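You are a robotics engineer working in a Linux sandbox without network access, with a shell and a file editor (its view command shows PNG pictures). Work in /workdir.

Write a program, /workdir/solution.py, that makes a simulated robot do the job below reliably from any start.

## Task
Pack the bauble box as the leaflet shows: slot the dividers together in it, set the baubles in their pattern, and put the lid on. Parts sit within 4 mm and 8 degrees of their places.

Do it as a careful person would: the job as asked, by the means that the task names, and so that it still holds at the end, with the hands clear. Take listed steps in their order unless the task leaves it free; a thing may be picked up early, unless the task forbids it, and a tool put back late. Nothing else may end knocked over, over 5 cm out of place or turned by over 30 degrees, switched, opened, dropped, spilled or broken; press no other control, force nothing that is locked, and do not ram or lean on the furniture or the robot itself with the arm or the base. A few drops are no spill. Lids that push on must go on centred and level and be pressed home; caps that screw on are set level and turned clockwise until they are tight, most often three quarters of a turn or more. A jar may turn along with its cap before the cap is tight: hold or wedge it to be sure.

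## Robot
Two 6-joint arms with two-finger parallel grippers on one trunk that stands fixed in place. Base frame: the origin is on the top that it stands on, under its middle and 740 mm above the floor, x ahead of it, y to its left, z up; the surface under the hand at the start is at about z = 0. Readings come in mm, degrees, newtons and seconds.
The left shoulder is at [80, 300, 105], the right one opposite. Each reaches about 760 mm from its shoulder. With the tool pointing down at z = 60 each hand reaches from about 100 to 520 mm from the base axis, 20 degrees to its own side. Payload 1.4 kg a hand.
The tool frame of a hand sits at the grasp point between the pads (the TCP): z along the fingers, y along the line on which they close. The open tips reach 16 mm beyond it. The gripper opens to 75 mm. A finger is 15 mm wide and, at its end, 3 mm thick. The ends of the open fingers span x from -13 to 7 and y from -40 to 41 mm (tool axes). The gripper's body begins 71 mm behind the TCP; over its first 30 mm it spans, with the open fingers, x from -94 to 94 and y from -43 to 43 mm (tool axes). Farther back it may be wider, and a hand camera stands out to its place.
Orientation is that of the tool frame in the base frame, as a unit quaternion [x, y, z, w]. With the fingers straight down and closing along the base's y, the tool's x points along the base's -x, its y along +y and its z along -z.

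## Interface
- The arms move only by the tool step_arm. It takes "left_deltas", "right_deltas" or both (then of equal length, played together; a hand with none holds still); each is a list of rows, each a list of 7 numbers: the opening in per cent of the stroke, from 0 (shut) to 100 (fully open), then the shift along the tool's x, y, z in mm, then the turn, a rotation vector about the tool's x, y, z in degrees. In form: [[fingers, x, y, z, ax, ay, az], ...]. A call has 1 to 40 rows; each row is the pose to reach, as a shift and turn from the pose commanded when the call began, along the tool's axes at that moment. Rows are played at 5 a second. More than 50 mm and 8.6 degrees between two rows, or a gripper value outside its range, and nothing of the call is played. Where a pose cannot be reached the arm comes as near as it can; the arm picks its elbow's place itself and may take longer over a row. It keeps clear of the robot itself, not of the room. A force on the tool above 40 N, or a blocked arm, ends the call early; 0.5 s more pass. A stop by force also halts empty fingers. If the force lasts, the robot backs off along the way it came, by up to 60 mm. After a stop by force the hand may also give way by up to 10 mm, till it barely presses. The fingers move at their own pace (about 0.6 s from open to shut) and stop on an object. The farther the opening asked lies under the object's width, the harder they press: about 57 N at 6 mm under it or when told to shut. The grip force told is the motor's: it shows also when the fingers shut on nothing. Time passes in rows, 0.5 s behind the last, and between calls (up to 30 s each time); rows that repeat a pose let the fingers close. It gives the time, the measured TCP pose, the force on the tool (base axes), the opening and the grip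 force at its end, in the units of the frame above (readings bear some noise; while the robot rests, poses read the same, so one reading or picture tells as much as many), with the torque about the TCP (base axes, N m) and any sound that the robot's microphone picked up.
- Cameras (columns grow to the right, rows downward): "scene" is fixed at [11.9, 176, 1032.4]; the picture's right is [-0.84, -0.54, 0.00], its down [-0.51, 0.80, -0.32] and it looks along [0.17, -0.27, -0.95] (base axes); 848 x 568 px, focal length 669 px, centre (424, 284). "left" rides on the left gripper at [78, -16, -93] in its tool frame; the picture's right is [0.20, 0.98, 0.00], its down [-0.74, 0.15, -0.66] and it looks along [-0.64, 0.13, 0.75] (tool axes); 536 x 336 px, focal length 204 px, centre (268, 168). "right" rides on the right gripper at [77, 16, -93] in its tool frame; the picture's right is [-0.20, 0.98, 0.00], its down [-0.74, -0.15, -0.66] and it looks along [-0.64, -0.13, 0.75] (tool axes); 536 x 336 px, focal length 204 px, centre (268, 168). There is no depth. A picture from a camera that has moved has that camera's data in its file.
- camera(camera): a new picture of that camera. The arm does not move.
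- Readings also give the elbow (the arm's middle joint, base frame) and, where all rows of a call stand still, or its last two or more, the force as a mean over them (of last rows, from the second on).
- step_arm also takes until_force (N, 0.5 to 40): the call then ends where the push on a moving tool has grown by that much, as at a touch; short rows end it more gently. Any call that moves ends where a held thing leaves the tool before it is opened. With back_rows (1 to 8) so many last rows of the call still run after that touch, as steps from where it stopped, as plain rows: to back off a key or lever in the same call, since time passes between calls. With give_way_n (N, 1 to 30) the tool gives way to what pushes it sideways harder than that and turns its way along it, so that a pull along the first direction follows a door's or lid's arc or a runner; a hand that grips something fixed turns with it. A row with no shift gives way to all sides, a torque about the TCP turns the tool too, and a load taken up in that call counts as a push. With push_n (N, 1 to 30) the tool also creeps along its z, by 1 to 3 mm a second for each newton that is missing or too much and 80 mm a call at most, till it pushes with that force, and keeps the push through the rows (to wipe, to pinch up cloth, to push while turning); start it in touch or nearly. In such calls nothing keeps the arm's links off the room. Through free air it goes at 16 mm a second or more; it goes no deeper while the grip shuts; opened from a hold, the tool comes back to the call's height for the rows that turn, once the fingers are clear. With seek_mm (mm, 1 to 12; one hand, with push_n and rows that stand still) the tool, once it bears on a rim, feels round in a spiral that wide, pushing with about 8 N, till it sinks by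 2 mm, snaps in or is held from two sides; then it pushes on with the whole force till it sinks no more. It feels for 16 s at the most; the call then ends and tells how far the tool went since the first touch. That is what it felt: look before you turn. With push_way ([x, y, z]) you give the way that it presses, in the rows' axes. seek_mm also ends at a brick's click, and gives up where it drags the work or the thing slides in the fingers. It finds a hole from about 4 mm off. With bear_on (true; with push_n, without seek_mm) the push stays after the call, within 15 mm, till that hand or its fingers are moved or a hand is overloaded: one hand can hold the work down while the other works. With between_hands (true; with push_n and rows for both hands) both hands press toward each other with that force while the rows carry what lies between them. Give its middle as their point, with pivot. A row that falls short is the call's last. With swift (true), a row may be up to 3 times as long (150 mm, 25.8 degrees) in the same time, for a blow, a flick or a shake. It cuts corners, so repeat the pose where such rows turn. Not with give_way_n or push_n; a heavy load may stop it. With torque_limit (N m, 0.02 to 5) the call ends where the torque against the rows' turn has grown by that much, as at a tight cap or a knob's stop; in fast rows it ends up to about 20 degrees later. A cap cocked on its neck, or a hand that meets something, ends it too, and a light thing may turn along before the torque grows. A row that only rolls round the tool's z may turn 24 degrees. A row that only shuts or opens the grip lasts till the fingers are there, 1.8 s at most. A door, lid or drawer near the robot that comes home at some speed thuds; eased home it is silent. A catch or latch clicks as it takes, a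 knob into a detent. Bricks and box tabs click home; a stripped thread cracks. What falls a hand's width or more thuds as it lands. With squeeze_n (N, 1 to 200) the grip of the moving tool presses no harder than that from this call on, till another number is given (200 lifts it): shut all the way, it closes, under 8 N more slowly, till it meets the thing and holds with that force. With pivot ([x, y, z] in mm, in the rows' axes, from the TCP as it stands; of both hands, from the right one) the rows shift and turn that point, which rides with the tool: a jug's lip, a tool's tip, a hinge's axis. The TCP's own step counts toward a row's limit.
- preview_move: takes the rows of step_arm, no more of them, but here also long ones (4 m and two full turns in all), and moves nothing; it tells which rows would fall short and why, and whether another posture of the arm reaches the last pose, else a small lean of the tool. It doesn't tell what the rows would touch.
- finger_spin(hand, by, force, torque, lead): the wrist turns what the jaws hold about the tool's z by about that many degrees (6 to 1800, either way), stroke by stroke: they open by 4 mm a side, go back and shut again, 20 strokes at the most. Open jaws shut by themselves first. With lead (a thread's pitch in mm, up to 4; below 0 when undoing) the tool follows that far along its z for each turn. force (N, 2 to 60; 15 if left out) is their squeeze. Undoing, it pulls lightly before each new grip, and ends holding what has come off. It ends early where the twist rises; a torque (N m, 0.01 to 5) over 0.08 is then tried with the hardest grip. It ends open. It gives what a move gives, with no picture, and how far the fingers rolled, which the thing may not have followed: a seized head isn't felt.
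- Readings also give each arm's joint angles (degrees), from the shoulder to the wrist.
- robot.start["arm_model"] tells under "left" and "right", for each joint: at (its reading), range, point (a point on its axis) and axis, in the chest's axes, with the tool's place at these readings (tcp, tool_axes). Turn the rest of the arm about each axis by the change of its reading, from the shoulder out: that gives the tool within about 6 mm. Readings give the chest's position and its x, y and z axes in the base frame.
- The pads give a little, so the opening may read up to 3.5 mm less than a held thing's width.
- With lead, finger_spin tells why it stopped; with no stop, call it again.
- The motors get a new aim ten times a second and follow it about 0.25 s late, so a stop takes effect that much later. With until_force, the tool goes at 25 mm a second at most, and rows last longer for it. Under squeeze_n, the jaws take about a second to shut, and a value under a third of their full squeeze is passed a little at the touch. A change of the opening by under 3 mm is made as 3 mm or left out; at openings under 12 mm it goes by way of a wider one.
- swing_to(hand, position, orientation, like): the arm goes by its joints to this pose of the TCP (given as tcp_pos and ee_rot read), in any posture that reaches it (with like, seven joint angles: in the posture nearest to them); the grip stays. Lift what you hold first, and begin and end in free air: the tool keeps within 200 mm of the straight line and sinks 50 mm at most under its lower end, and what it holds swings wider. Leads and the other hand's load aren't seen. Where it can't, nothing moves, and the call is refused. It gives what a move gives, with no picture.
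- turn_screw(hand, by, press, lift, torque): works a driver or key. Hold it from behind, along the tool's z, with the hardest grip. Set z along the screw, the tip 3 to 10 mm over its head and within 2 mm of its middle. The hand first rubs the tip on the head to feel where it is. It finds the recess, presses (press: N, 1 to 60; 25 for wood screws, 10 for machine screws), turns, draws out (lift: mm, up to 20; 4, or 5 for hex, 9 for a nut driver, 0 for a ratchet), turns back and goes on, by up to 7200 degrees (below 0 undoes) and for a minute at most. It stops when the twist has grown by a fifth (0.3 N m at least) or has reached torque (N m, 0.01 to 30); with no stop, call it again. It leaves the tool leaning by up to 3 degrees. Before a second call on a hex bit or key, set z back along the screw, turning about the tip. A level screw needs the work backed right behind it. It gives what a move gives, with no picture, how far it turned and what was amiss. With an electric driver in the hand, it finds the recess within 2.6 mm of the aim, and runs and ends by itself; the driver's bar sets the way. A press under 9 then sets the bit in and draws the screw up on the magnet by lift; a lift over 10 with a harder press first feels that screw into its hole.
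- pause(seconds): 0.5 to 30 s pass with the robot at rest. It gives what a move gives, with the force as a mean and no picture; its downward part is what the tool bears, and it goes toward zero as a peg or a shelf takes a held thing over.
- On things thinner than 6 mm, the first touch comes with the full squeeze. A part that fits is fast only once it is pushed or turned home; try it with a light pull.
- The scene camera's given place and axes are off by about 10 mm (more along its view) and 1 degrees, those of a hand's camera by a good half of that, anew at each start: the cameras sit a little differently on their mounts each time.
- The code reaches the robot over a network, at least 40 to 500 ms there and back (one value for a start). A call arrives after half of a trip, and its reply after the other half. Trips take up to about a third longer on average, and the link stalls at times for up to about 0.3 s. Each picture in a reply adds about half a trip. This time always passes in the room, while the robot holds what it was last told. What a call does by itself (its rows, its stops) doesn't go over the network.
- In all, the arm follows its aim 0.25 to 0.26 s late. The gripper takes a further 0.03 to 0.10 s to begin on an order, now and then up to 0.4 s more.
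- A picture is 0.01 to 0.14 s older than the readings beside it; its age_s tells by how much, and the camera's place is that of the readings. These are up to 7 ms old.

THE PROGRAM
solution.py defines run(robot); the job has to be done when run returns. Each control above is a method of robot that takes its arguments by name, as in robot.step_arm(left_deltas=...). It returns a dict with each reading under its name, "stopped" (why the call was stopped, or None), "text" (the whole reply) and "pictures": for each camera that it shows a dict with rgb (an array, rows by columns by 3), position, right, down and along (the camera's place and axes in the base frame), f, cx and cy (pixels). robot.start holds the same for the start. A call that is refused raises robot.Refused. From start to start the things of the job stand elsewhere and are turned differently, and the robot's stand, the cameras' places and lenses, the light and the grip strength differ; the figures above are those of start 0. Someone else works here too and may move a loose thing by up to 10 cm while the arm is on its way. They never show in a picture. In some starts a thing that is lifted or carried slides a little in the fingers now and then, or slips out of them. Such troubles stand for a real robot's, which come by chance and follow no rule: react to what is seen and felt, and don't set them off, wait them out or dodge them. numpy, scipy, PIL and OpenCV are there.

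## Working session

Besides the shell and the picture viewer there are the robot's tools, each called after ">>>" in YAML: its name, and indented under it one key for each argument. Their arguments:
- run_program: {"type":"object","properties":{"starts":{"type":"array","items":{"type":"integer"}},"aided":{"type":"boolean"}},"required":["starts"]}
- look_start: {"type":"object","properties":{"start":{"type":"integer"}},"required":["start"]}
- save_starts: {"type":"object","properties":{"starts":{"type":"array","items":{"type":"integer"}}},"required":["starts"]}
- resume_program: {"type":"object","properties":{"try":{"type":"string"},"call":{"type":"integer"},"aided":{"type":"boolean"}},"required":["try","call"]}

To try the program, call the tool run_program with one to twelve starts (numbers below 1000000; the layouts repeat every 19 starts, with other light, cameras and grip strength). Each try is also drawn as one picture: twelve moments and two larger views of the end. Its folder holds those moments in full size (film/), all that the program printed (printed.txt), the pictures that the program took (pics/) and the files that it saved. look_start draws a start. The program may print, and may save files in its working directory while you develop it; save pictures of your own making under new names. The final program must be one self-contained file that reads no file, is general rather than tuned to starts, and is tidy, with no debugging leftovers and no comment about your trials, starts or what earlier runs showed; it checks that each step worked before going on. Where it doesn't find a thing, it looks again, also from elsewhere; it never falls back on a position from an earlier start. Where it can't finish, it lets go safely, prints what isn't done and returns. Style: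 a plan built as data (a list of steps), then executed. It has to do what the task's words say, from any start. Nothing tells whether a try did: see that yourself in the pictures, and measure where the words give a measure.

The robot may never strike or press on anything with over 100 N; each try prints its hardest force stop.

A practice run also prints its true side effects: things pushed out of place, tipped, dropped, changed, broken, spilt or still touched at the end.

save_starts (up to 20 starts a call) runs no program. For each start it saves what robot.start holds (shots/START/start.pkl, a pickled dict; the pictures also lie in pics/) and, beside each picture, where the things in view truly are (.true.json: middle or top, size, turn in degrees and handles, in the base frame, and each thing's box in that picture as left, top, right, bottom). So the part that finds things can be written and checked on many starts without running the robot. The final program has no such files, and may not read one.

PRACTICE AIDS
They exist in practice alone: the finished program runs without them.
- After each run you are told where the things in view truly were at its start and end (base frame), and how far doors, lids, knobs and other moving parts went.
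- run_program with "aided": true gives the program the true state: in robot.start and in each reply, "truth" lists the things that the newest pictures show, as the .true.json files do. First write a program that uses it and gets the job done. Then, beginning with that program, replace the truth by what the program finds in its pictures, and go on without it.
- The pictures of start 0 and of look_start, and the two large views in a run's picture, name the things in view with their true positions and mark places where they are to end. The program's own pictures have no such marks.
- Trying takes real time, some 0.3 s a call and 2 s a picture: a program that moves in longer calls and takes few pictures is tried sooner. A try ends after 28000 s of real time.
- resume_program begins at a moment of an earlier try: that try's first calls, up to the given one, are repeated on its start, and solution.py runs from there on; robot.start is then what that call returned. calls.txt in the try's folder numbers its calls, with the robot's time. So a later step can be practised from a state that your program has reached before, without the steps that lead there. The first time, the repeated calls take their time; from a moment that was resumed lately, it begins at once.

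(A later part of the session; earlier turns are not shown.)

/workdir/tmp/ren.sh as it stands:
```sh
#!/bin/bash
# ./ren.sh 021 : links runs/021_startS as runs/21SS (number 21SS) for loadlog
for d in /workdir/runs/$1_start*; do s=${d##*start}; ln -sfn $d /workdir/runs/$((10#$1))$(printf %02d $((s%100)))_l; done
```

>>> run_program:
  starts: [100,109,102,103,53,46,112,113,114,115,116,117]
  aided: true

```text
start 100: the program ran to its end; ended at 754 s after 496 calls; force stops 0; side effects: none; picture: runs/046_start100/film.png
truly, at the start (base frame, mm): bauble box middle [352.0, 47.0, 27.0], turned 83.0 degrees; red divider middle [416.0, 294.0, 26.0], turned -91.0 degrees; red divider middle [464.0, 293.0, 26.0], turned -91.0 degrees; green divider middle [412.0, -220.0, 26.0], turned -90.0 degrees; green divider middle [460.0, -220.0, 26.0], turned -90.0 degrees; silver bauble middle [135.0, -336.0, 17.0], turned -61.0 degrees; gold bauble middle [164.0, -188.0, 21.0], turned 59.0 degrees; gold bauble middle [354.0, -284.0, 33.0], turned -90.0 degrees; red bauble middle [292.0, -220.0, 33.0], turned -90.0 degrees; red bauble middle [354.0, -156.0, 33.0], turned -90.0 degrees; red bauble middle [292.0, -284.0, 33.0], turned -90.0 degrees; red bauble middle [354.0, -220.0, 33.0], turned -90.0 degrees; window lid middle [267.0, 263.0, 37.0], turned 86.0 degrees; parts board middle [344.0, 296.0, 8.0], turned -91.0 degrees; parts board middle [340.0, -220.0, 8.0], turned -90.0 degrees; box leaflet middle [615.0, 20.0, 133.0], turned -90.0 degrees
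truly, at the end (base frame, mm): bauble box middle [353.0, 48.0, 27.0], turned 83.0 degrees; red divider middle [376.0, 45.0, 24.0], turned -97.0 degrees; red divider middle [330.0, 51.0, 24.0], turned -97.0 degrees; green divider middle [350.0, 25.0, 24.0], turned 173.0 degrees; green divider middle [356.0, 71.0, 24.0], turned 173.0 degrees; silver bauble middle [353.0, 49.0, 25.0], turned 141.0 degrees; gold bauble middle [306.0, 54.0, 25.0], turned 104.0 degrees; gold bauble middle [359.0, 97.0, 25.0], turned -57.0 degrees; gold bauble middle [399.0, 43.0, 25.0], turned -47.0 degrees; gold bauble middle [348.0, 2.0, 25.0], turned -78.0 degrees; red bauble middle [301.0, 7.0, 25.0], turned -55.0 degrees; red bauble middle [314.0, 102.0, 25.0], turned -46.0 degrees; red bauble middle [406.0, 91.0, 25.0], turned -47.0 degrees; red bauble middle [393.0, -4.0, 25.0], turned -52.0 degrees; window lid middle [354.0, 47.0, 58.0], turned 83.0 degrees; parts board middle [344.0, 296.0, 8.0], turned -91.0 degrees
The box is packed.
end t 754.1 pics 103

start 109: the program ran to its end; ended at 665 s after 421 calls; force stops 0; side effects: none; picture: runs/046_start109/film.png
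truly, at the start (base frame, mm): bauble box middle [326.0, 212.0, 27.0], turned 29.0 degrees; red divider middle [426.0, 465.0, 26.0], turned -92.0 degrees; red divider middle [474.0, 463.0, 26.0], turned -92.0 degrees; green divider middle [416.0, -51.0, 26.0], turned -89.0 degrees; green divider middle [464.0, -51.0, 26.0], turned -89.0 degrees; silver bauble middle [234.0, -118.0, 33.0], turned -89.0 degrees; gold bauble middle [166.0, -8.0, 21.0], turned -114.0 degrees; gold bauble middle [146.0, -119.0, 21.0], turned -124.0 degrees; gold bauble middle [358.0, -116.0, 33.0], turned -89.0 degrees; gold bauble middle [295.0, 11.0, 33.0], turned -89.0 degrees; red bauble middle [296.0, -53.0, 33.0], turned -89.0 degrees; red bauble middle [357.0, 12.0, 33.0], turned -89.0 degrees; red bauble middle [296.0, -117.0, 33.0], turned -89.0 degrees; red bauble middle [358.0, -52.0, 33.0], turned -89.0 degrees; window lid middle [285.0, 560.0, 34.0], turned 161.0 degrees; parts board middle [354.0, 468.0, 8.0], turned -92.0 degrees
truly, at the end (base frame, mm): bauble box middle [325.0, 212.0, 27.0], turned 30.0 degrees; red divider middle [337.0, 192.0, 24.0], turned -150.0 degrees; red divider middle [314.0, 232.0, 24.0], turned -150.0 degrees; green divider middle [305.0, 201.0, 24.0], turned -60.0 degrees; green divider middle [346.0, 223.0, 24.0], turned -60.0 degrees; silver bauble middle [325.0, 213.0, 25.0], turned -39.0 degrees; gold bauble middle [302.0, 253.0, 25.0], turned -54.0 degrees; gold bauble middle [349.0, 171.0, 25.0], turned -64.0 degrees; gold bauble middle [284.0, 188.0, 25.0], turned -80.0 degrees; gold bauble middle [367.0, 235.0, 25.0], turned -51.0 degrees; red bauble middle [259.0, 231.0, 25.0], turned -61.0 degrees; red bauble middle [345.0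, 276.0, 25.0], turned -50.0 degrees; red bauble middle [389.0, 195.0, 25.0], turned -50.0 degrees; red bauble middle [307.0, 149.0, 25.0], turned -70.0 degrees; window lid middle [326.0, 213.0, 58.0], turned 120.0 degrees; parts board middle [354.0, 468.0, 8.0], turned -92.0 degrees
The box is packed.
end t 665.0 pics 92

start 102: the program ran to its end; ended at 806 s after 492 calls; force stops 0; side effects: none; picture: runs/046_start102/film.png
truly, at the start (base frame, mm): bauble box middle [317.0, 126.0, 27.0], turned -9.0 degrees; red divider middle [417.0, 384.0, 26.0], turned -93.0 degrees; red divider middle [465.0, 381.0, 26.0], turned -93.0 degrees; green divider middle [412.0, -120.0, 26.0], turned -90.0 degrees; green divider middle [460.0, -120.0, 26.0], turned -90.0 degrees; silver bauble middle [166.0, -232.0, 21.0], turned 159.0 degrees; gold bauble middle [137.0, -165.0, 21.0], turned 84.0 degrees; gold bauble middle [169.0, -57.0, 21.0], turned 126.0 degrees; gold bauble middle [354.0, -184.0, 33.0], turned -90.0 degrees; gold bauble middle [292.0, -56.0, 33.0], turned -90.0 degrees; red bauble middle [446.0, -264.0, 18.0], turned -180.0 degrees; red bauble middle [291.0, -123.0, 33.0], turned 0.0 degrees; red bauble middle [292.0, -184.0, 33.0], turned -90.0 degrees; red bauble middle [354.0, -120.0, 33.0], turned -90.0 degrees; window lid middle [261.0, 338.0, 37.0], turned 110.0 degrees; parts board middle [345.0, 388.0, 8.0], turned -93.0 degrees
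truly, at the end (base frame, mm): bauble box middle [316.0, 124.0, 27.0], turned -10.0 degrees; red divider middle [321.0, 147.0, 24.0], turned 170.0 degrees; red divider middle [313.0, 101.0, 24.0], turned 170.0 degrees; green divider middle [339.0, 120.0, 24.0], turned -99.0 degrees; green divider middle [294.0, 128.0, 24.0], turned -100.0 degrees; silver bauble middle [317.0, 126.0, 25.0], turned -152.0 degrees; gold bauble middle [322.0, 171.0, 25.0], turned 160.0 degrees; gold bauble middle [308.0, 78.0, 25.0], turned 156.0 degrees; gold bauble middle [364.0, 117.0, 25.0], turned -49.0 degrees; gold bauble middle [270.0, 132.0, 25.0], turned -71.0 degrees; red bauble middle [278.0, 179.0, 25.0], turned -51.0 degrees; red bauble middle [263.0, 88.0, 25.0], turned 137.0 degrees; red bauble middle [369.0, 163.0, 25.0], turned -39.0 degrees; red bauble middle [354.0, 70.0, 25.0], turned -61.0 degrees; window lid middle [316.0, 124.0, 58.0], turned 80.0 degrees; parts board middle [346.0, 388.0, 8.0], turned -93.0 degrees
The box is packed.
end t 805.5 pics 117

start 103: the program ran to its end; ended at 765 s after 475 calls; force stops 0; side effects: none; picture: runs/046_start103/film.png
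truly, at the start (base frame, mm): bauble box middle [350.0, 145.0, 27.0], turned -93.0 degrees; red divider middle [407.0, 364.0, 26.0], turned -93.0 degrees; red divider middle [455.0, 361.0, 26.0], turned -93.0 degrees; green divider middle [412.0, -120.0, 26.0], turned -90.0 degrees; green divider middle [460.0, -120.0, 26.0], turned -90.0 degrees; silver bauble middle [164.0, -152.0, 21.0], turned -4.0 degrees; gold bauble middle [135.0, -7.0, 21.0], turned -165.0 degrees; gold bauble middle [166.0, -81.0, 21.0], turned -167.0 degrees; gold bauble middle [354.0, -184.0, 33.0], turned -90.0 degrees; gold bauble middle [292.0, -56.0, 33.0], turned -90.0 degrees; red bauble middle [292.0, -120.0, 33.0], turned -90.0 degrees; red bauble middle [354.0, -56.0, 33.0], turned -90.0 degrees; red bauble middle [292.0, -184.0, 33.0], turned -90.0 degrees; red bauble middle [354.0, -120.0, 33.0], turned -90.0 degrees; window lid middle [267.0, 396.0, 37.0], turned -150.0 degrees; parts board middle [335.0, 368.0, 8.0], turned -93.0 degrees
truly, at the end (base frame, mm): bauble box middle [354.0, 144.0, 27.0], turned -93.0 degrees; red divider middle [377.0, 143.0, 24.0], turned 87.0 degrees; red divider middle [331.0, 145.0, 24.0], turned 87.0 degrees; green divider middle [353.0, 121.0, 24.0], turned -2.0 degrees; green divider middle [355.0, 167.0, 24.0], turned -3.0 degrees; silver bauble middle [355.0, 144.0, 25.0], turned 43.0 degrees; gold bauble middle [306.0, 146.0, 25.0], turned -126.0 degrees; gold bauble middle [352.0, 98.0, 25.0], turned -125.0 degrees; gold bauble middle [402.0, 142.0, 25.0], turned -52.0 degrees; gold bauble middle [356.0, 192.0, 25.0], turned -54.0 degrees; red bauble middle [304.0, 101.0, 25.0], turned -63.0 degrees; red bauble middle [308.0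, 195.0, 25.0], turned -63.0 degrees; red bauble middle [402.0, 190.0, 25.0], turned -43.0 degrees; red bauble middle [397.0, 96.0, 25.0], turned -78.0 degrees; window lid middle [353.0, 145.0, 58.0], turned 177.0 degrees; parts board middle [336.0, 368.0, 8.0], turned -93.0 degrees
The box is packed.
end t 765.4 pics 98

start 53: the program ran to its end; ended at 873 s after 579 calls; force stops 0; side effects: none; picture: runs/046_start53/film.png
truly, at the start (base frame, mm): bauble box middle [369.0, 133.0, 27.0], turned -171.0 degrees; red divider middle [405.0, 382.0, 26.0], turned -76.0 degrees; red divider middle [452.0, 394.0, 26.0], turned -76.0 degrees; green divider middle [422.0, -117.0, 26.0], turned -92.0 degrees; green divider middle [470.0, -119.0, 26.0], turned -92.0 degrees; silver bauble middle [148.0, -163.0, 21.0], turned -68.0 degrees; gold bauble middle [243.0, -45.0, 33.0], turned -92.0 degrees; gold bauble middle [187.0, -31.0, 21.0], turned -132.0 degrees; gold bauble middle [362.0, -178.0, 33.0], turned -92.0 degrees; gold bauble middle [305.0, -48.0, 33.0], turned -92.0 degrees; red bauble middle [367.0, -50.0, 33.0], turned -92.0 degrees; red bauble middle [329.0, -269.0, 17.0], turned 57.0 degrees; red bauble middle [399.0, -274.0, 17.0], turned -20.0 degrees; window lid middle [265.0, 344.0, 37.0], turned 33.0 degrees; parts board middle [335.0, 366.0, 8.0], turned -76.0 degrees; parts board middle [350.0, -114.0, 8.0], turned -92.0 degrees
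truly, at the end (base frame, mm): bauble box middle [372.0, 134.0, 27.0], turned -171.0 degrees; red divider middle [377.0, 112.0, 24.0], turned 9.0 degrees; red divider middle [369.0, 157.0, 24.0], turned 10.0 degrees; green divider middle [350.0, 131.0, 24.0], turned -81.0 degrees; green divider middle [396.0, 139.0, 24.0], turned -81.0 degrees; silver bauble middle [373.0, 135.0, 25.0], turned 12.0 degrees; gold bauble middle [366.0, 181.0, 25.0], turned -54.0 degrees; gold bauble middle [327.0, 128.0, 25.0], turned -91.0 degrees; gold bauble middle [381.0, 91.0, 25.0], turned -63.0 degrees; gold bauble middle [420.0, 143.0, 25.0], turned -63.0 degrees; red bauble middle [319.0, 173.0, 25.0], turned -53.0 degrees; red bauble middle [412.0, 188.0, 25.0], turned -53.0 degrees; red bauble middle [333.0, 80.0, 25.0], turned 82.0 degrees; red bauble middle [428.0, 96.0, 25.0], turned -150.0 degrees; window lid middle [373.0, 135.0, 58.0], turned 9.0 degrees; parts board middle [335.0, 366.0, 8.0], turned -76.0 degrees
The box is packed.
end t 873.2 pics 121

start 46: the program ran to its end; ended at 720 s after 476 calls; force stops 0; side effects: none; picture: runs/046_start46/film.png
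truly, at the start (base frame, mm): bauble box middle [350.0, 145.0, 27.0], turned -93.0 degrees; red divider middle [407.0, 364.0, 26.0], turned -93.0 degrees; red divider middle [455.0, 361.0, 26.0], turned -93.0 degrees; green divider middle [412.0, -120.0, 26.0], turned -90.0 degrees; green divider middle [460.0, -120.0, 26.0], turned -90.0 degrees; silver bauble middle [164.0, -152.0, 21.0], turned -4.0 degrees; gold bauble middle [135.0, -7.0, 21.0], turned -165.0 degrees; gold bauble middle [166.0, -81.0, 21.0], turned -167.0 degrees; gold bauble middle [354.0, -184.0, 33.0], turned -90.0 degrees; gold bauble middle [292.0, -56.0, 33.0], turned -90.0 degrees; red bauble middle [292.0, -120.0, 33.0], turned -90.0 degrees; red bauble middle [354.0, -56.0, 33.0], turned -90.0 degrees; red bauble middle [292.0, -184.0, 33.0], turned -90.0 degrees; red bauble middle [354.0, -120.0, 33.0], turned -90.0 degrees; window lid middle [267.0, 396.0, 37.0], turned -150.0 degrees; parts board middle [335.0, 368.0, 8.0], turned -93.0 degrees
truly, at the end (base frame, mm): bauble box middle [353.0, 144.0, 27.0], turned -93.0 degrees; red divider middle [376.0, 142.0, 24.0], turned 87.0 degrees; red divider middle [330.0, 145.0, 24.0], turned 87.0 degrees; green divider middle [352.0, 121.0, 24.0], turned -3.0 degrees; green divider middle [354.0, 167.0, 24.0], turned -4.0 degrees; silver bauble middle [353.0, 143.0, 25.0], turned 42.0 degrees; gold bauble middle [306.0, 147.0, 25.0], turned -116.0 degrees; gold bauble middle [351.0, 96.0, 25.0], turned -128.0 degrees; gold bauble middle [399.0, 141.0, 25.0], turned -73.0 degrees; gold bauble middle [355.0, 191.0, 25.0], turned -55.0 degrees; red bauble middle [302.0, 101.0, 25.0], turned -65.0 degrees; red bauble middle [308.0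, 194.0, 25.0], turned -64.0 degrees; red bauble middle [402.0, 188.0, 25.0], turned -44.0 degrees; red bauble middle [396.0, 94.0, 25.0], turned -76.0 degrees; window lid middle [354.0, 143.0, 58.0], turned 177.0 degrees; parts board middle [335.0, 368.0, 8.0], turned -93.0 degrees
gold bauble at the fourth side: the gold bauble at the fourth side doesn't sit right
The box is packed.
end t 720.1 pics 106

start 112: the program ran to its end; ended at 1010 s after 644 calls; force stops 0; side effects: none; picture: runs/046_start112/film.png
truly, at the start (base frame, mm): bauble box middle [271.0, 139.0, 27.0], turned -17.0 degrees; red divider middle [426.0, 385.0, 26.0], turned -87.0 degrees; red divider middle [473.0, 387.0, 26.0], turned -87.0 degrees; green divider middle [412.0, -120.0, 26.0], turned -90.0 degrees; green divider middle [460.0, -120.0, 26.0], turned -90.0 degrees; silver bauble middle [173.0, -160.0, 21.0], turned -8.0 degrees; gold bauble middle [146.0, -232.0, 21.0], turned 61.0 degrees; gold bauble middle [153.0, -26.0, 21.0], turned -169.0 degrees; gold bauble middle [468.0, 34.0, 17.0], turned -154.0 degrees; gold bauble middle [292.0, -56.0, 33.0], turned -90.0 degrees; red bauble middle [325.0, 32.0, 17.0], turned -180.0 degrees; red bauble middle [354.0, -56.0, 33.0], turned -90.0 degrees; red bauble middle [379.0, -276.0, 17.0], turned -40.0 degrees; red bauble middle [354.0, -120.0, 33.0], turned -90.0 degrees; window lid middle [285.0, 461.0, 36.0], turned -131.0 degrees; parts board middle [354.0, 381.0, 8.0], turned -87.0 degrees
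truly, at the end (base frame, mm): bauble box middle [271.0, 138.0, 27.0], turned -16.0 degrees; red divider middle [277.0, 160.0, 24.0], turned 164.0 degrees; red divider middle [264.0, 116.0, 24.0], turned -16.0 degrees; green divider middle [293.0, 132.0, 24.0], turned -106.0 degrees; green divider middle [248.0, 145.0, 24.0], turned -106.0 degrees; silver bauble middle [270.0, 137.0, 25.0], turned 26.0 degrees; gold bauble middle [287.0, 181.0, 25.0], turned 93.0 degrees; gold bauble middle [225.0, 150.0, 25.0], turned -132.0 degrees; gold bauble middle [315.0, 122.0, 25.0], turned -15.0 degrees; gold bauble middle [257.0, 92.0, 25.0], turned -87.0 degrees; red bauble middle [214.0, 106.0, 25.0], turned 171.0 degrees; red bauble middle [302.0, 81.0, 25.0], turned -77.0 degrees; red bauble middle [239.0, 196.0, 25.0], turned -122.0 degrees; red bauble middle [327.0, 169.0, 25.0], turned -67.0 degrees; window lid middle [271.0, 138.0, 58.0], turned 164.0 degrees; parts board middle [354.0, 381.0, 8.0], turned -87.0 degrees
gold bauble at the third side: the gold bauble doesn't lie as it did
The box is packed.
end t 1010.0 pics 139

start 113: the program ran to its end; ended at 978 s after 526 calls; force stops 0; side effects: none; picture: runs/046_start113/film.png
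truly, at the start (base frame, mm): bauble box middle [321.0, 178.0, 27.0], turned -162.0 degrees; red divider middle [366.0, 408.0, 26.0], turned -88.0 degrees; red divider middle [414.0, 410.0, 26.0], turned -88.0 degrees; green divider middle [362.0, -70.0, 26.0], turned -90.0 degrees; green divider middle [410.0, -70.0, 26.0], turned -90.0 degrees; silver bauble middle [180.0, -134.0, 33.0], turned -90.0 degrees; gold bauble middle [124.0, -29.0, 21.0], turned -19.0 degrees; gold bauble middle [97.0, -102.0, 21.0], turned -11.0 degrees; gold bauble middle [304.0, -134.0, 33.0], turned -90.0 degrees; gold bauble middle [239.0, -68.0, 33.0], turned 141.0 degrees; red bauble middle [297.0, -228.0, 17.0], turned -54.0 degrees; red bauble middle [304.0, -6.0, 33.0], turned -90.0 degrees; red bauble middle [242.0, -134.0, 33.0], turned -90.0 degrees; red bauble middle [304.0, -70.0, 33.0], turned -90.0 degrees; window lid middle [253.0, 371.0, 37.0], turned -174.0 degrees; parts board middle [294.0, 406.0, 8.0], turned -88.0 degrees
truly, at the end (base frame, mm): bauble box middle [322.0, 179.0, 27.0], turned -162.0 degrees; red divider middle [330.0, 157.0, 24.0], turned -162.0 degrees; red divider middle [316.0, 201.0, 24.0], turned -162.0 degrees; green divider middle [301.0, 171.0, 24.0], turned -72.0 degrees; green divider middle [345.0, 185.0, 24.0], turned -73.0 degrees; silver bauble middle [323.0, 177.0, 25.0], turned -43.0 degrees; gold bauble middle [309.0, 224.0, 25.0], turned 37.0 degrees; gold bauble middle [336.0, 133.0, 25.0], turned 49.0 degrees; gold bauble middle [278.0, 164.0, 25.0], turned -93.0 degrees; gold bauble middle [367.0, 193.0, 25.0], turned 87.0 degrees; red bauble middle [382.0, 148.0, 25.0], turned -113.0 degrees; red bauble middle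 [354.0, 237.0, 25.0], turned -54.0 degrees; red bauble middle [293.0, 118.0, 25.0], turned -84.0 degrees; red bauble middle [264.0, 208.0, 25.0], turned -66.0 degrees; window lid middle [323.0, 178.0, 58.0], turned 108.0 degrees; parts board middle [294.0, 406.0, 8.0], turned -88.0 degrees
The box is packed.
end t 977.5 pics 120

start 114: the program ran to its end; ended at 727 s after 462 calls; force stops 0; side effects: none; picture: runs/046_start114/film.png
truly, at the start (base frame, mm): bauble box middle [242.0, -104.0, 27.0], turned 54.0 degrees; red divider middle [421.0, 176.0, 26.0], turned -87.0 degrees; red divider middle [469.0, 178.0, 26.0], turned -87.0 degrees; green divider middle [419.0, -330.0, 26.0], turned -91.0 degrees; green divider middle [467.0, -331.0, 26.0], turned -91.0 degrees; silver bauble middle [171.0, -332.0, 21.0], turned 88.0 degrees; gold bauble middle [131.0, -252.0, 21.0], turned -92.0 degrees; gold bauble middle [182.0, -399.0, 21.0], turned -113.0 degrees; gold bauble middle [360.0, -393.0, 33.0], turned -91.0 degrees; gold bauble middle [301.0, -264.0, 33.0], turned -91.0 degrees; red bauble middle [299.0, -328.0, 33.0], turned -91.0 degrees; red bauble middle [363.0, -265.0, 33.0], turned -91.0 degrees; red bauble middle [298.0, -392.0, 33.0], turned -91.0 degrees; red bauble middle [361.0, -329.0, 33.0], turned -91.0 degrees; window lid middle [267.0, 188.0, 37.0], turned -67.0 degrees; parts board middle [347.0, -329.0, 8.0], turned -91.0 degrees
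truly, at the end (base frame, mm): bauble box middle [240.0, -103.0, 27.0], turned 53.0 degrees; red divider middle [259.0, -117.0, 24.0], turned -127.0 degrees; red divider middle [222.0, -89.0, 24.0], turned -127.0 degrees; green divider middle [226.0, -121.0, 24.0], turned -37.0 degrees; green divider middle [255.0, -84.0, 24.0], turned -37.0 degrees; silver bauble middle [240.0, -103.0, 25.0], turned 173.0 degrees; gold bauble middle [201.0, -74.0, 25.0], turned -97.0 degrees; gold bauble middle [212.0, -141.0, 25.0], turned -19.0 degrees; gold bauble middle [279.0, -130.0, 25.0], turned -38.0 degrees; gold bauble middle [268.0, -66.0, 25.0], turned -56.0 degrees; red bauble middle [175.0, -111.0, 25.0], turned -32.0 degrees; red bauble middle [231.0, -37.0, 25.0], turned -47.0 degrees; red bauble middle [306.0, -93.0, 25.0], turned -38.0 degrees; red bauble middle [250.0, -169.0, 25.0], turned -58.0 degrees; window lid middle [240.0, -103.0, 58.0], turned -127.0 degrees; parts board middle [347.0, -329.0, 8.0], turned -91.0 degrees
The box is packed.
end t 727.2 pics 99

start 115: the program ran to its end; ended at 643 s after 445 calls; force stops 0; side effects: none; picture: runs/046_start115/film.png
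truly, at the start (base frame, mm): bauble box middle [302.0, 149.0, 27.0], turned -137.0 degrees; red divider middle [402.0, 393.0, 26.0], turned -90.0 degrees; red divider middle [450.0, 392.0, 26.0], turned -90.0 degrees; green divider middle [417.0, -105.0, 26.0], turned -92.0 degrees; green divider middle [465.0, -107.0, 26.0], turned -92.0 degrees; silver bauble middle [233.0, -162.0, 33.0], turned -92.0 degrees; gold bauble middle [169.0, -42.0, 21.0], turned -23.0 degrees; gold bauble middle [135.0, -190.0, 21.0], turned -173.0 degrees; gold bauble middle [357.0, -167.0, 33.0], turned -92.0 degrees; gold bauble middle [300.0, -36.0, 33.0], turned -92.0 degrees; red bauble middle [297.0, -100.0, 33.0], turned -92.0 degrees; red bauble middle [362.0, -39.0, 33.0], turned -92.0 degrees; red bauble middle [295.0, -164.0, 33.0], turned -92.0 degrees; red bauble middle [359.0, -103.0, 33.0], turned -92.0 degrees; window lid middle [272.0, 457.0, 37.0], turned -36.0 degrees; parts board middle [330.0, 393.0, 8.0], turned -90.0 degrees
truly, at the end (base frame, mm): bauble box middle [304.0, 147.0, 27.0], turned -137.0 degrees; red divider middle [320.0, 131.0, 24.0], turned -137.0 degrees; red divider middle [289.0, 165.0, 24.0], turned -137.0 degrees; green divider middle [287.0, 132.0, 24.0], turned -47.0 degrees; green divider middle [321.0, 164.0, 24.0], turned -47.0 degrees; silver bauble middle [303.0, 147.0, 25.0], turned -59.0 degrees; gold bauble middle [271.0, 182.0, 25.0], turned 20.0 degrees; gold bauble middle [338.0, 115.0, 25.0], turned -151.0 degrees; gold bauble middle [270.0, 118.0, 25.0], turned -50.0 degrees; gold bauble middle [337.0, 180.0, 25.0], turned -72.0 degrees; red bauble middle [237.0, 150.0, 25.0], turned -70.0 degrees; red bauble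 middle [305.0, 214.0, 25.0], turned -70.0 degrees; red bauble middle [368.0, 146.0, 25.0], turned -60.0 degrees; red bauble middle [302.0, 83.0, 25.0], turned -69.0 degrees; window lid middle [303.0, 147.0, 58.0], turned -137.0 degrees; parts board middle [330.0, 393.0, 8.0], turned -90.0 degrees
The box is packed.
end t 642.6 pics 94

start 116: the program ran to its end; ended at 678 s after 486 calls; force stops 0; side effects: none; picture: runs/046_start116/film.png
truly, at the start (base frame, mm): bauble box middle [325.0, 198.0, 27.0], turned -97.0 degrees; red divider middle [415.0, 497.0, 26.0], turned -91.0 degrees; red divider middle [463.0, 496.0, 26.0], turned -91.0 degrees; green divider middle [418.0, -50.0, 26.0], turned -87.0 degrees; green divider middle [466.0, -47.0, 26.0], turned -87.0 degrees; silver bauble middle [155.0, -77.0, 21.0], turned -117.0 degrees; gold bauble middle [142.0, 0.0, 21.0], turned -52.0 degrees; gold bauble middle [154.0, 93.0, 21.0], turned -5.0 degrees; gold bauble middle [364.0, -117.0, 33.0], turned -87.0 degrees; gold bauble middle [294.0, 7.0, 33.0], turned -87.0 degrees; red bauble middle [298.0, -57.0, 33.0], turned -87.0 degrees; red bauble middle [433.0, 104.0, 17.0], turned -90.0 degrees; red bauble middle [302.0, -121.0, 33.0], turned -87.0 degrees; red bauble middle [360.0, -53.0, 33.0], turned -87.0 degrees; window lid middle [276.0, 543.0, 37.0], turned 51.0 degrees; box leaflet middle [613.0, 208.0, 133.0], turned -89.0 degrees
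truly, at the end (base frame, mm): bauble box middle [331.0, 197.0, 27.0], turned -97.0 degrees; red divider middle [354.0, 194.0, 24.0], turned -97.0 degrees; red divider middle [308.0, 199.0, 24.0], turned -97.0 degrees; green divider middle [328.0, 174.0, 24.0], turned -6.0 degrees; green divider middle [334.0, 220.0, 24.0], turned -7.0 degrees; silver bauble middle [331.0, 197.0, 25.0], turned -63.0 degrees; gold bauble middle [326.0, 150.0, 25.0], turned -8.0 degrees; gold bauble middle [337.0, 243.0, 25.0], turned 38.0 degrees; gold bauble middle [376.0, 192.0, 25.0], turned -53.0 degrees; gold bauble middle [285.0, 202.0, 25.0], turned -62.0 degrees; red bauble middle [278.0, 157.0, 25.0], turned -54.0 degrees; red bauble middle [289.0, 250.0, 25.0], turned 76.0 degrees; red bauble middle [382.0, 238.0, 25.0], turned -33.0 degrees; red bauble middle [371.0, 145.0, 25.0], turned -64.0 degrees; window lid middle [331.0, 197.0, 58.0], turned -7.0 degrees; parts board middle [343.0, 498.0, 8.0], turned -91.0 degrees
The box is packed.
end t 677.5 pics 103

start 117: the program ran to its end; ended at 886 s after 567 calls; force stops 0; side effects: none; picture: runs/046_start117/film.png
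truly, at the start (base frame, mm): bauble box middle [392.0, 55.0, 27.0], turned -60.0 degrees; red divider middle [395.0, 301.0, 26.0], turned -92.0 degrees; red divider middle [443.0, 300.0, 26.0], turned -92.0 degrees; green divider middle [432.0, -168.0, 26.0], turned -89.0 degrees; green divider middle [480.0, -167.0, 26.0], turned -89.0 degrees; silver bauble middle [152.0, -143.0, 21.0], turned 68.0 degrees; gold bauble middle [140.0, -64.0, 21.0], turned 49.0 degrees; gold bauble middle [139.0, -242.0, 21.0], turned 15.0 degrees; gold bauble middle [375.0, -233.0, 33.0], turned -89.0 degrees; gold bauble middle [311.0, -106.0, 33.0], turned -89.0 degrees; red bauble middle [312.0, -170.0, 33.0], turned -89.0 degrees; red bauble middle [373.0, -105.0, 33.0], turned -89.0 degrees; red bauble middle [313.0, -234.0, 33.0], turned -89.0 degrees; red bauble middle [459.0, -322.0, 17.0], turned -148.0 degrees; window lid middle [277.0, 398.0, 37.0], turned -132.0 degrees; parts board middle [323.0, 303.0, 8.0], turned -92.0 degrees
truly, at the end (base frame, mm): bauble box middle [393.0, 54.0, 27.0], turned -60.0 degrees; red divider middle [373.0, 42.0, 24.0], turned 120.0 degrees; red divider middle [413.0, 65.0, 24.0], turned -60.0 degrees; green divider middle [405.0, 33.0, 24.0], turned -151.0 degrees; green divider middle [382.0, 73.0, 24.0], turned -150.0 degrees; silver bauble middle [393.0, 53.0, 25.0], turned 107.0 degrees; gold bauble middle [351.0, 30.0, 25.0], turned 80.0 degrees; gold bauble middle [433.0, 77.0, 25.0], turned 137.0 degrees; gold bauble middle [415.0, 12.0, 25.0], turned -57.0 degrees; gold bauble middle [371.0, 94.0, 25.0], turned -82.0 degrees; red bauble middle [375.0, -11.0, 25.0], turned -81.0 degrees; red bauble middle [329.0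, 71.0, 25.0], turned -71.0 degrees; red bauble middle [457.0, 37.0, 25.0], turned -58.0 degrees; red bauble middle [409.0, 118.0, 25.0], turned -98.0 degrees; window lid middle [392.0, 54.0, 58.0], turned -150.0 degrees; parts board middle [323.0, 303.0, 8.0], turned -92.0 degrees
The box is packed.
end t 885.5 pics 111
```

```bash
cd /workdir; cat tmp/t94.py; cd tmp; python3 t94.py "[46]" 2>&1 | tail -30; cd ..; for d in runs/046_*; do echo $d; grep -E "PRINT|!|STEP.*EXC|sits False|roll_back|SLID" $d/dev.txt | cut -c1-200 | head -12; done; ls runs/046_start100
```

```text
from lib import *
allr=[]
for run in eval(sys.argv[1]):
    L=loadlog(run); T=L[-1]['truth']
    B=[t for t in T if t['name']=='bauble box'][0]; box=flat_pose(*B['centre'][:2],0,B['yaw']); out=[]
    for t in T:
        if t['name'].endswith('bauble'):
            p=apply(inverse(box),t['centre'])[:2]; d=p-np.round(p/47)*47; out.append((np.linalg.norm(d),t['tilt'])); allr.append((*d,*np.round(p/47)))
    print(run,len(out),'worst',' '.join(f'{d:.1f}' for d,_ in sorted(out)[::-1][:4]),'tilt',max(t for _,t in out), [ (t['name'][:5],t['tilt']) for t in T if 'bauble' not in t['name'] and t['tilt']>1 and 'leaf' not in t['name']])
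A=np.array(allr); print('rms',np.sqrt((A[:,:2]**2).sum(1).mean()), 'radial bias',(A[:,:2]*A[:,2:]).sum()/np.abs(A[:,2:]).sum())
46 9 worst 2.2 1.6 1.2 1.1 tilt 0 []
rms 1.1710615165147258 radial bias 0.0050155446106749935
runs/046_start100
 754.1 #496 p103 PRINT The box is packed.
runs/046_start102
 805.5 #492 p117 PRINT The box is packed.
runs/046_start103
 765.4 #475 p98 PRINT The box is packed.
runs/046_start109
 665.0 #421 p92 PRINT The box is packed.
runs/046_start112
 455.6 #282 p56 STEP gold bauble at the third side EXC
 455.6 #282 p56 PRINT gold bauble at the third side: the gold bauble doesn't lie as it did
1010.0 #644 p139 PRINT The box is packed.
runs/046_start113
 977.5 #526 p120 PRINT The box is packed.
runs/046_start114
 727.2 #462 p99 PRINT The box is packed.
runs/046_start115
 325.1 #217 p43    ! stopped in row 5 (left hand): the held thing left the tool; the commanded pose is now the measured one stopped in row 5 (left hand): the held thing left the tool; the commanded po
 642.6 #445 p94 PRINT The box is packed.
runs/046_start116
 677.5 #486 p103 PRINT The box is packed.
runs/046_start117
 885.5 #567 p111 PRINT The box is packed.
runs/046_start46
 486.4 #310 p66   sits False 1 ev 7.0 SLOT| est-true [3.9 0.5 0. ] tilt 0/0
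 486.4 #310 p66 STEP gold bauble at the fourth side EXC
 486.4 #310 p66 PRINT gold bauble at the fourth side: the gold bauble at the fourth side doesn't sit right
 720.1 #476 p106 PRINT The box is packed.
runs/046_start53
 873.2 #579 p121 PRINT The box is packed.
calls.txt
dev.txt
film
film.png
log.pkl
moves.pkl
pics
printed.txt
solution.py
state496.pkl
```

```bash
cd /workdir; ./tmp/ren.sh 046 >/dev/null; ls runs | tail -15; cd tmp; python3 t94.py "range(4601,4613)" 2>&1 | tail -14;  python3 t94.py "range(4600,4612)" 2>&1 | tail -14; cd ..; grep -n -B6 -A12 "held thing left" runs/046_start115/dev.txt | cut -c1-220; cat src/arm.py
```

```text
4614_l
4615_l
4616_l
4617_l
4646_l
4653_l
720_start3
820_start2
909_start5
910_start13
911_start0
912_start0
913_start5
916_start5
920_start11
Traceback (most recent call last):
  File "/workdir/tmp/t94.py", line 4, in <module>
    L=loadlog(run); T=L[-1]['truth']
  File "/workdir/tmp/lib.py", line 9, in loadlog
    f=open(glob.glob(f'/workdir/runs/{r:03d}_*/{name}.pkl')[0],'rb'); out=[]
           ~~~~~~~~~~~~~~~~~~~~~~~~~~~~~~~~~~~~~~~~~~~~~~~~^^^
IndexError: list index out of range
4600 9 worst 2.5 2.4 2.2 1.0 tilt 0 []
Traceback (most recent call last):
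  File "/workdir/tmp/t94.py", line 4, in <module>
    L=loadlog(run); T=L[-1]['truth']
  File "/workdir/tmp/lib.py", line 9, in loadlog
    f=open(glob.glob(f'/workdir/runs/{r:03d}_*/{name}.pkl')[0],'rb'); out=[]
           ~~~~~~~~~~~~~~~~~~~~~~~~~~~~~~~~~~~~~~~~~~~~~~~~^^^
IndexError: list index out of range
99- 309.1 #204 p41     refit True [300.3 -36.2  30.1] | est-true [ 1.3 -0.2  0.1] tilt 0/0 raw 0 ev 3.78 1.00 1.00 1.00
100- 315.0 #209 p41      down [0.  0.4 0.2]
101- 317.1 #212 p42     held open 7.8 [ 5.4  0.3 35.5] | est-true [ 0.9 -0.4  0.5] tilt 1/0 
102- 319.3 #213 p42   pick None left the gold bauble cost 0 rel 16 open 7.8 [55.4 26.7 72.2 66.9 90.4  5.2]
103- 321.5 #215 p43     held open 7.8 [ 5.5  0.  35.5] | est-true [0.5 0.1 0.4] tilt 0/0 
104- 321.5 #215 p43   over True [ 24.1   0.6 104.7  60.5  88.6  -2.6]
105: 325.1 #217 p43    ! stopped in row 5 (left hand): the held thing left the tool; the commanded pose is now the measured one stopped in row 5 (left hand): the held thing left the tool; the commanded pose is now the me
106- 326.3 #218 p43       line come_down z 58 miss [ 1.4 -0.3  3.8] [-0.1 -0.5 -0.2] F [0.4, -0.1, 6.4]
107- 327.9 #220 p43      down [ 1.3 -0.5  4.1]
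108- 335.4 #226 p44   sits True 2 ev 2.5 SLOT| est-true [ 1.4 -0.9  0. ] tilt 0/0
109- 335.4 #226 p44 STEP gold bauble at the first side None
110- 338.3 #228 p45     refit True [168.8 -41.6  17.8] | est-true [-0.2  0.4 -0.2] tilt 0/0 raw 1 ev 2.60 1.00 1.00 0.94
111- 338.3 #228 p45   inspect the gold bauble True [168.8 -41.6  17.8] | est-true [-0.2  0.4 -0.2] tilt 0/0
112- 342.6 #230 p46     refit True [170.6 -42.2  18.1] | est-true [ 1.6 -0.2  0.1] tilt 0/0 raw 0 ev 4.13 1.00 1.00 0.98
113- 347.9 #234 p46      down [-0.5  0.6 -0.4]
114- 350.3 #238 p47     held open 7.6 [ 5.8  0.3 35.3] | est-true [ 1.6 -0.2  0.8] tilt 0/0 
115- 352.7 #239 p47   pick None left the gold bauble cost 0 rel 16 open 7.6 [73.2 13.9 89.  61.9 89.7  3.2]
116- 355.4 #241 p48     held open 7.6 [ 5.8  0.3 35.1] | est-true [ 0.5 -0.   0.8] tilt 0/1 
117- 355.4 #241 p48   over True [ 30.5 -12.7 116.5  61.3  90.7   3.9]


# Moving an arm.


class Failure(Exception):
    """A step didn't work out; it may be tried again."""


class Arm:
    """One arm, moved in true joint angles: the calibration and the joints' friction are allowed for."""

    JOINT_PACE = np.array([7.0, 7.0, 8.0, 8.0, 8.0, 8.0])
    STIFFNESS = np.array([80.0, 80.0, 80.0, 40.0, 20.0, 20.0])
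    IN_THE_OPEN = np.array([20.0, -12.0, 98.0, 72.0, 90.0])
    GUARDED = np.array([[41, 13, -145, 31], [-40, 0, -119, 56], [-9, -32, -85, 22], [-19, 22, -98, 36]], float)
    BOWS = sorted(itertools.product((-10, 0, 6, 12, 20, 30, 42), (-40, -26, -14, 0, 5, 14, 26)), key=np.linalg.norm)

    def __init__(self, robot, side):
        self.robot, self.side, self.motors = robot, side, Chain(side)
        self.friction, self.sag = np.array([0.25, 0.65, 0.6, 0.3, 0.4, 0.3]), np.zeros(6)
        self.slack, self.read, self.held, self.fellow, self.adrift = 0.0, None, None, None, False
        self.take(robot.start)
        self.aim, self.grip = self.motors.tool(self.read), min(self.opening, 75.0)
        self.given_mount, self.balance = inverse(self.aim) @ picture_pose(robot.start["pictures"][side]), Balance()
        self.correct(np.zeros(len(Errors.SPREAD)))

    def errors_for(self, values):
        return Errors(values, self.motors, self.given_mount)

    def correct(self, values):
        self.errors = self.errors_for(values)
        self.chain, self.mount = Chain(self.side, self.errors.stand), self.errors.mount

    def take(self, reply):
        """Keeps the readings of a reply."""
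        read = np.delete(reply[f"{self.side}_joint angles"], 2).astype(float)
        finer = self.motors.solve(frame(self.motors.tool(read)[:3, :3], reply[f"{self.side}_tcp_pos"]))
        read = finer if np.abs(finer - read).max() < 0.3 else read
        if self.read is not None:
            self.slack = self.slack_after(self.slack, read[0] - self.read[0])
        self.read, self.opening, self.stopped = read, float(reply[f"{self.side}_opening"]), reply.get("stopped")
        if f"{self.side} hand out of reach" in reply.get("text", ""):
            self.stopped = self.stopped or "out of reach"

    @staticmethod
    def slack_after(slack, turn):
        return float(np.clip(slack - turn / Errors.PLAY, -1.0, 1.0))

    def read_for(self, q, slack=0.0):
        """The readings at true joint angles."""
        return q - self.errors.offsets(q - self.errors.offsets(q), slack)

    @property
    def joints(self):
        return self.read + self.errors.offsets(self.read, self.slack)

    @property
    def pose(self):
        return self.chain.tool(self.joints)

    def margin(self, q):
        """How far true joint angles keep from the ends of their ranges."""
        read = self.read_for(q)
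        return np.minimum(read - Chain.LOW, Chain.HIGH - read).min(axis=-1)

    def above(self, pose, height):
        """A tool pose raised by a height, and leant out a little if the arm is at the end of its range there.

        Near the arm's foot, fingers that point back are drawn out and straightened on the way.
        """
        near = np.linalg.norm((pose[..., :3, 3] - self.chain.base)[..., :2], axis=-1) < 150.0
        out = height * near * np.maximum(pose[..., 2, 0], 0.0) / np.maximum(-pose[..., 2, 2], 0.5)
        shift = np.multiply.outer(height, UP) - out[..., None] * unit(pose[..., :3, 2] * [1, 1, 0])
        pose = frame(pose[..., :3, :3] @ ry(-0.3 * out), pose[..., :3, 3] + shift)
        read, pivot = self.read_for(self.chain.solve(pose)), 30.0 * UP
        lean = np.clip(np.maximum(read[..., 3] - 85.0, (36.0 - read[..., 2]) / 4), 0.0, 0.09 * height)
        plane = rz(self.chain.sign * read[..., 0])
        turn = plane @ ry(-lean) @ np.swapaxes(plane, -1, -2) @ pose[..., :3, :3]
        return frame(turn, apply(pose, pivot) - turn @ pivot)

    def balls(self, opening, loaded=True):
        hand = hand_balls(opening, self.motors.sign)
        return np.vstack([hand, self.held.balls()]) if self.held and loaded else hand

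    def clearance(self, q, solids, opening=None, loaded=True):
        """Least gap of hand, load and forearm to the solids and the arm's upper part, and of the wrist to its axis."""
        tool = self.chain.tool(q)
        built = self.motors.solve(tool)
        _, elbow, hinge, _ = self.motors.links(built)
        balls = self.balls(self.opening if opening is None else opening, loaded)
        hand = (solids.gaps(apply(tool, balls[:, :3])) - balls[:, 3]).min(axis=-1)
        forearm = solids.gaps(np.stack([hinge, (hinge + elbow) / 2, elbow], axis=-2)) - [70.0, 45.0, 45.0]
        own = self.motors.from_upper_arm(built, balls, 0.0) - 30.0
        guarded = self.motors.from_upper_arm(self.read_for(q), self.GUARDED * [1, self.motors.sign, 1, 1], 75.0)
        wrist = np.linalg.norm((apply(tool, Chain.WRIST_IN_TOOL) - self.chain.base)[..., :2], axis=-1) - 35.0
        return np.min([hand, forearm.min(axis=-1), own, guarded, wrist], axis=0)

    def solids(self, q, berth=45.0):
        """The arm's links and its hand, with a berth around them."""
        shoulder, elbow, hinge, tool = self.chain.links(q)
        joints = [shoulder, elbow, hinge, apply(tool, [-44, 0, -110])]
        return ([rod(a, b, 48.0 + berth) for a, b in zip(joints, joints[1:])]
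                + [(tool @ frame(None, [3, 0, -60]), (90, 60, 65), 10.0 + berth)])

    def swing(self, q):
        """Goes to joint angles by the robot's own means, which also fixes the commanded pose."""
        read = self.read_for(q)
        aim = self.motors.tool(read)
        self.take(self.robot.swing_to(hand=self.side, position=aim[:3, 3].tolist(), like=np.insert(read, 2, 0).tolist(),
                                      orientation=Rotation.from_matrix(aim[:3, :3]).as_quat().tolist()))
        self.aim, self.adrift = self.motors.tool(self.read) if self.stopped else aim, bool(self.stopped)

    def send(self, aims, **options):
        """Plays motor angles, a row each; false if the robot stopped."""
        poses, last = [], self.motors.solve(self.aim)
        for aim in aims:
            for count in itertools.count(1):
                part = self.motors.tool(np.linspace(last, aim, count + 1))
                if (strides(part) < [8.5, 49.0]).all():
                    break
            poses, last = poses + list(part[1:]), aim
        while poses:
            steps = np.array([offset_from(self.aim, pose) for pose in poses[:40]])
            count = int(np.argmax(np.r_[np.linalg.norm(steps[:, :3], axis=1) > 165.0, True]))
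            rows = np.c_[np.full(count, self.grip / 0.75), steps[:count, 3:], steps[:count, :3]]
            self.take(self.robot.step_arm(**{f"{self.side}_deltas": rows.tolist()}, **options))
            if self.stopped:
                self.aim, self.adrift = self.motors.tool(self.read), True
                return False
            self.aim, poses = poses[count - 1], poses[count:]
        return True

    def follow(self, path, free=True, **options):
        """Follows true joint angles, a row each. In free air it learns how far the joints trail."""
        aims, last, slack, way = [], self.joints, self.slack, np.zeros(6)
        start = last
        for q in path:
            way, slack = np.clip(way + (q - last) / 0.12, -1, 1), self.slack_after(slack, q[0] - last[0])
            aims.append(self.read_for(q, slack) + self.sag + self.friction * way)
            last = q
        done = self.send(aims, **options)
        if done and free:
            short = np.clip(last - self.joints, -0.5, 0.5) * (np.abs(last - start) > 1.0) * (np.abs(way) == 1.0)
            self.friction = np.clip(self.friction + 0.12 * short * way, 0.1, 1.6)
            self.sag = np.clip(self.sag + 0.12 * short, -1.0, 1.0)
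        return done

    def line(self, *poses, pace=12.0, free=True, **options):
        """Moves the tool in straight lines through the poses, at about so many mm a row."""
        path, last = [], self.pose
        for number, pose in enumerate(poses, 1):
            turn, shift = rotvec(last[:3, :3].T @ pose[:3, :3]), pose[:3, 3] - last[:3, 3]
            count = int(np.ceil(max(np.linalg.norm(shift), 2.5 * np.linalg.norm(turn), 0.1) / pace))
            for share in shares(count, number == len(poses)):
                path.append(self.chain.solve(frame(last[:3, :3] @ rot(turn * share), last[:3, 3] + shift * share)))
            last = pose
        if self.margin(np.array(path)).min() < -1.0:
            raise Failure("a straight move is out of reach")
        return self.follow(path, free, **options)

    def settle(self, pose, across=0.9, height=1.3, tries=3):
        """Corrects the tool's place until it is near enough to the pose."""
        for _ in range(tries):
            miss = pose[:3, 3] - self.pose[:3, 3]
            if np.hypot(miss[0], miss[1]) < across and abs(miss[2]) < height:
                return True
            self.follow([self.chain.solve(pose)], False)
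        return False

    def bowed(self, start, goal, solids, room=18.0):
        """A way between joint angles, bowed up, back or out as far as the solids ask for, and the room it spares."""
        share = np.linspace(0, 1, 25)[:, None]
        near = np.minimum(self.clearance(np.array([start, goal]), solids), room)
        wanted = np.minimum(np.minimum(near[0] + 150 * share, near[1] + 150 * (1 - share)), room)[:, 0] - 2.0
        bow = np.sin(np.pi / 2 * np.clip(np.minimum(share, 1 - share) / 0.3, 0, 1))
        best = None
        for lift, back in self.BOWS:
            path = start + (goal - start) * (share ** 2 * (3 - 2 * share) if lift or back else share)
            path = path + bow * [0, -lift, back, 0, 0, 0]
            path[1:-1] += np.clip(self.read_for(path[1:-1]), Chain.LOW + 1, Chain.HIGH - 1) - self.read_for(path[1:-1])
            spare = (self.clearance(path, solids) - wanted).min()
            if best is None or spare > best[0]:
                best = spare, path
            if spare >= 0:
                break
        return best

    def route(self, goal, solids):
        """A way through the joints to the goal: direct, or else by way of a posture in the open."""
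        spare, path = self.bowed(self.joints, goal, solids)
        if spare < -4.0:
            middle = np.r_[self.IN_THE_OPEN, (self.joints[5] + goal[5]) / 2]
            spares, legs = zip(self.bowed(self.joints, middle, solids), self.bowed(middle, goal, solids))
            if min(spares) > spare:
                spare, path = min(spares), np.vstack(legs)
        if spare < -12.0:
            raise Failure("no clear way for the arm")
        return path

    def go(self, goal, solids, **options):
        """Moves through free air to a tool pose or to joint angles."""
        path = self.route(self.chain.solve(goal) if goal.ndim == 2 else goal, solids)
        cost = np.c_[strides(self.chain.tool(path)) / [7.8, 42.0], np.abs(np.diff(path, axis=0)) / self.JOINT_PACE]
        run = np.r_[0.0, np.cumsum(cost.max(axis=1) + 1e-6)]
        stops = run[-1] * shares(int(np.ceil(run[-1])), True)
        if not self.follow(np.column_stack([np.interp(stops, run, joint) for joint in path.T]), **options):
            raise Failure(f"the {self.side} arm stopped: {self.stopped}")
        if self.adrift or np.abs(path[-1] - self.joints).max() > 5.0:
            self.swing(path[-1])

    def set_grip(self, opening, **options):
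        """Opens or shuts the fingers while the arm keeps its place, and waits till they rest."""
        self.grip, here = opening, self.read + self.sag
        for _ in range(4):
            before = self.opening
            self.send([here], **options)
            if min(abs(self.opening - before), abs(self.opening - opening) - 1.0) < 0.8:
                break

    def yielding(self, force):
        """How far the motors' aims must lie beyond the joints for the tool to push with a force."""
        places = self.chain.tool(self.joints + np.vstack([np.zeros(6), 0.01 * np.eye(6)]))[:, :3, 3]
        return np.degrees(np.degrees((places[1:] - places[0]) / 10.0) @ force / self.STIFFNESS)

    def press(self, force, rows=2):
        """Pushes down with about so many newtons, and eases off again."""
        here, beyond = self.read + self.sag, self.yielding(-force * UP)
        done = self.send([here + share * beyond for share in [0.25, 0.5, 0.75] + [1.0] * rows])
        lowest = self.pose
        self.send([self.read + self.sag + share * beyond for share in (0.5 * done, 0.0)])
        return lowest

    def look(self):
        view = View(self.robot.camera(camera=self.side)["pictures"][self.side], self.balance, self.opening)
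        view.pose, view.tool, view.arm, view.state = self.pose @ self.mount, self.pose, self, (self.read, self.slack)
        view.other_joints = self.fellow.joints
        return view


def strides(poses):
    """The turn and the shift from each pose to the next."""
    return np.linalg.norm(np.reshape([offset_from(a, b) for a, b in zip(poses, poses[1:])], (-1, 2, 3)), axis=2)


def shares(count, ease):
    """Parts of a way for so many rows; eased, one more row slows down at the end."""
    if not ease:
        return np.arange(1, count + 1) / count
    return np.r_[np.arange(1, count) / count, 1.0 - 0.25 / count, 1.0]
```

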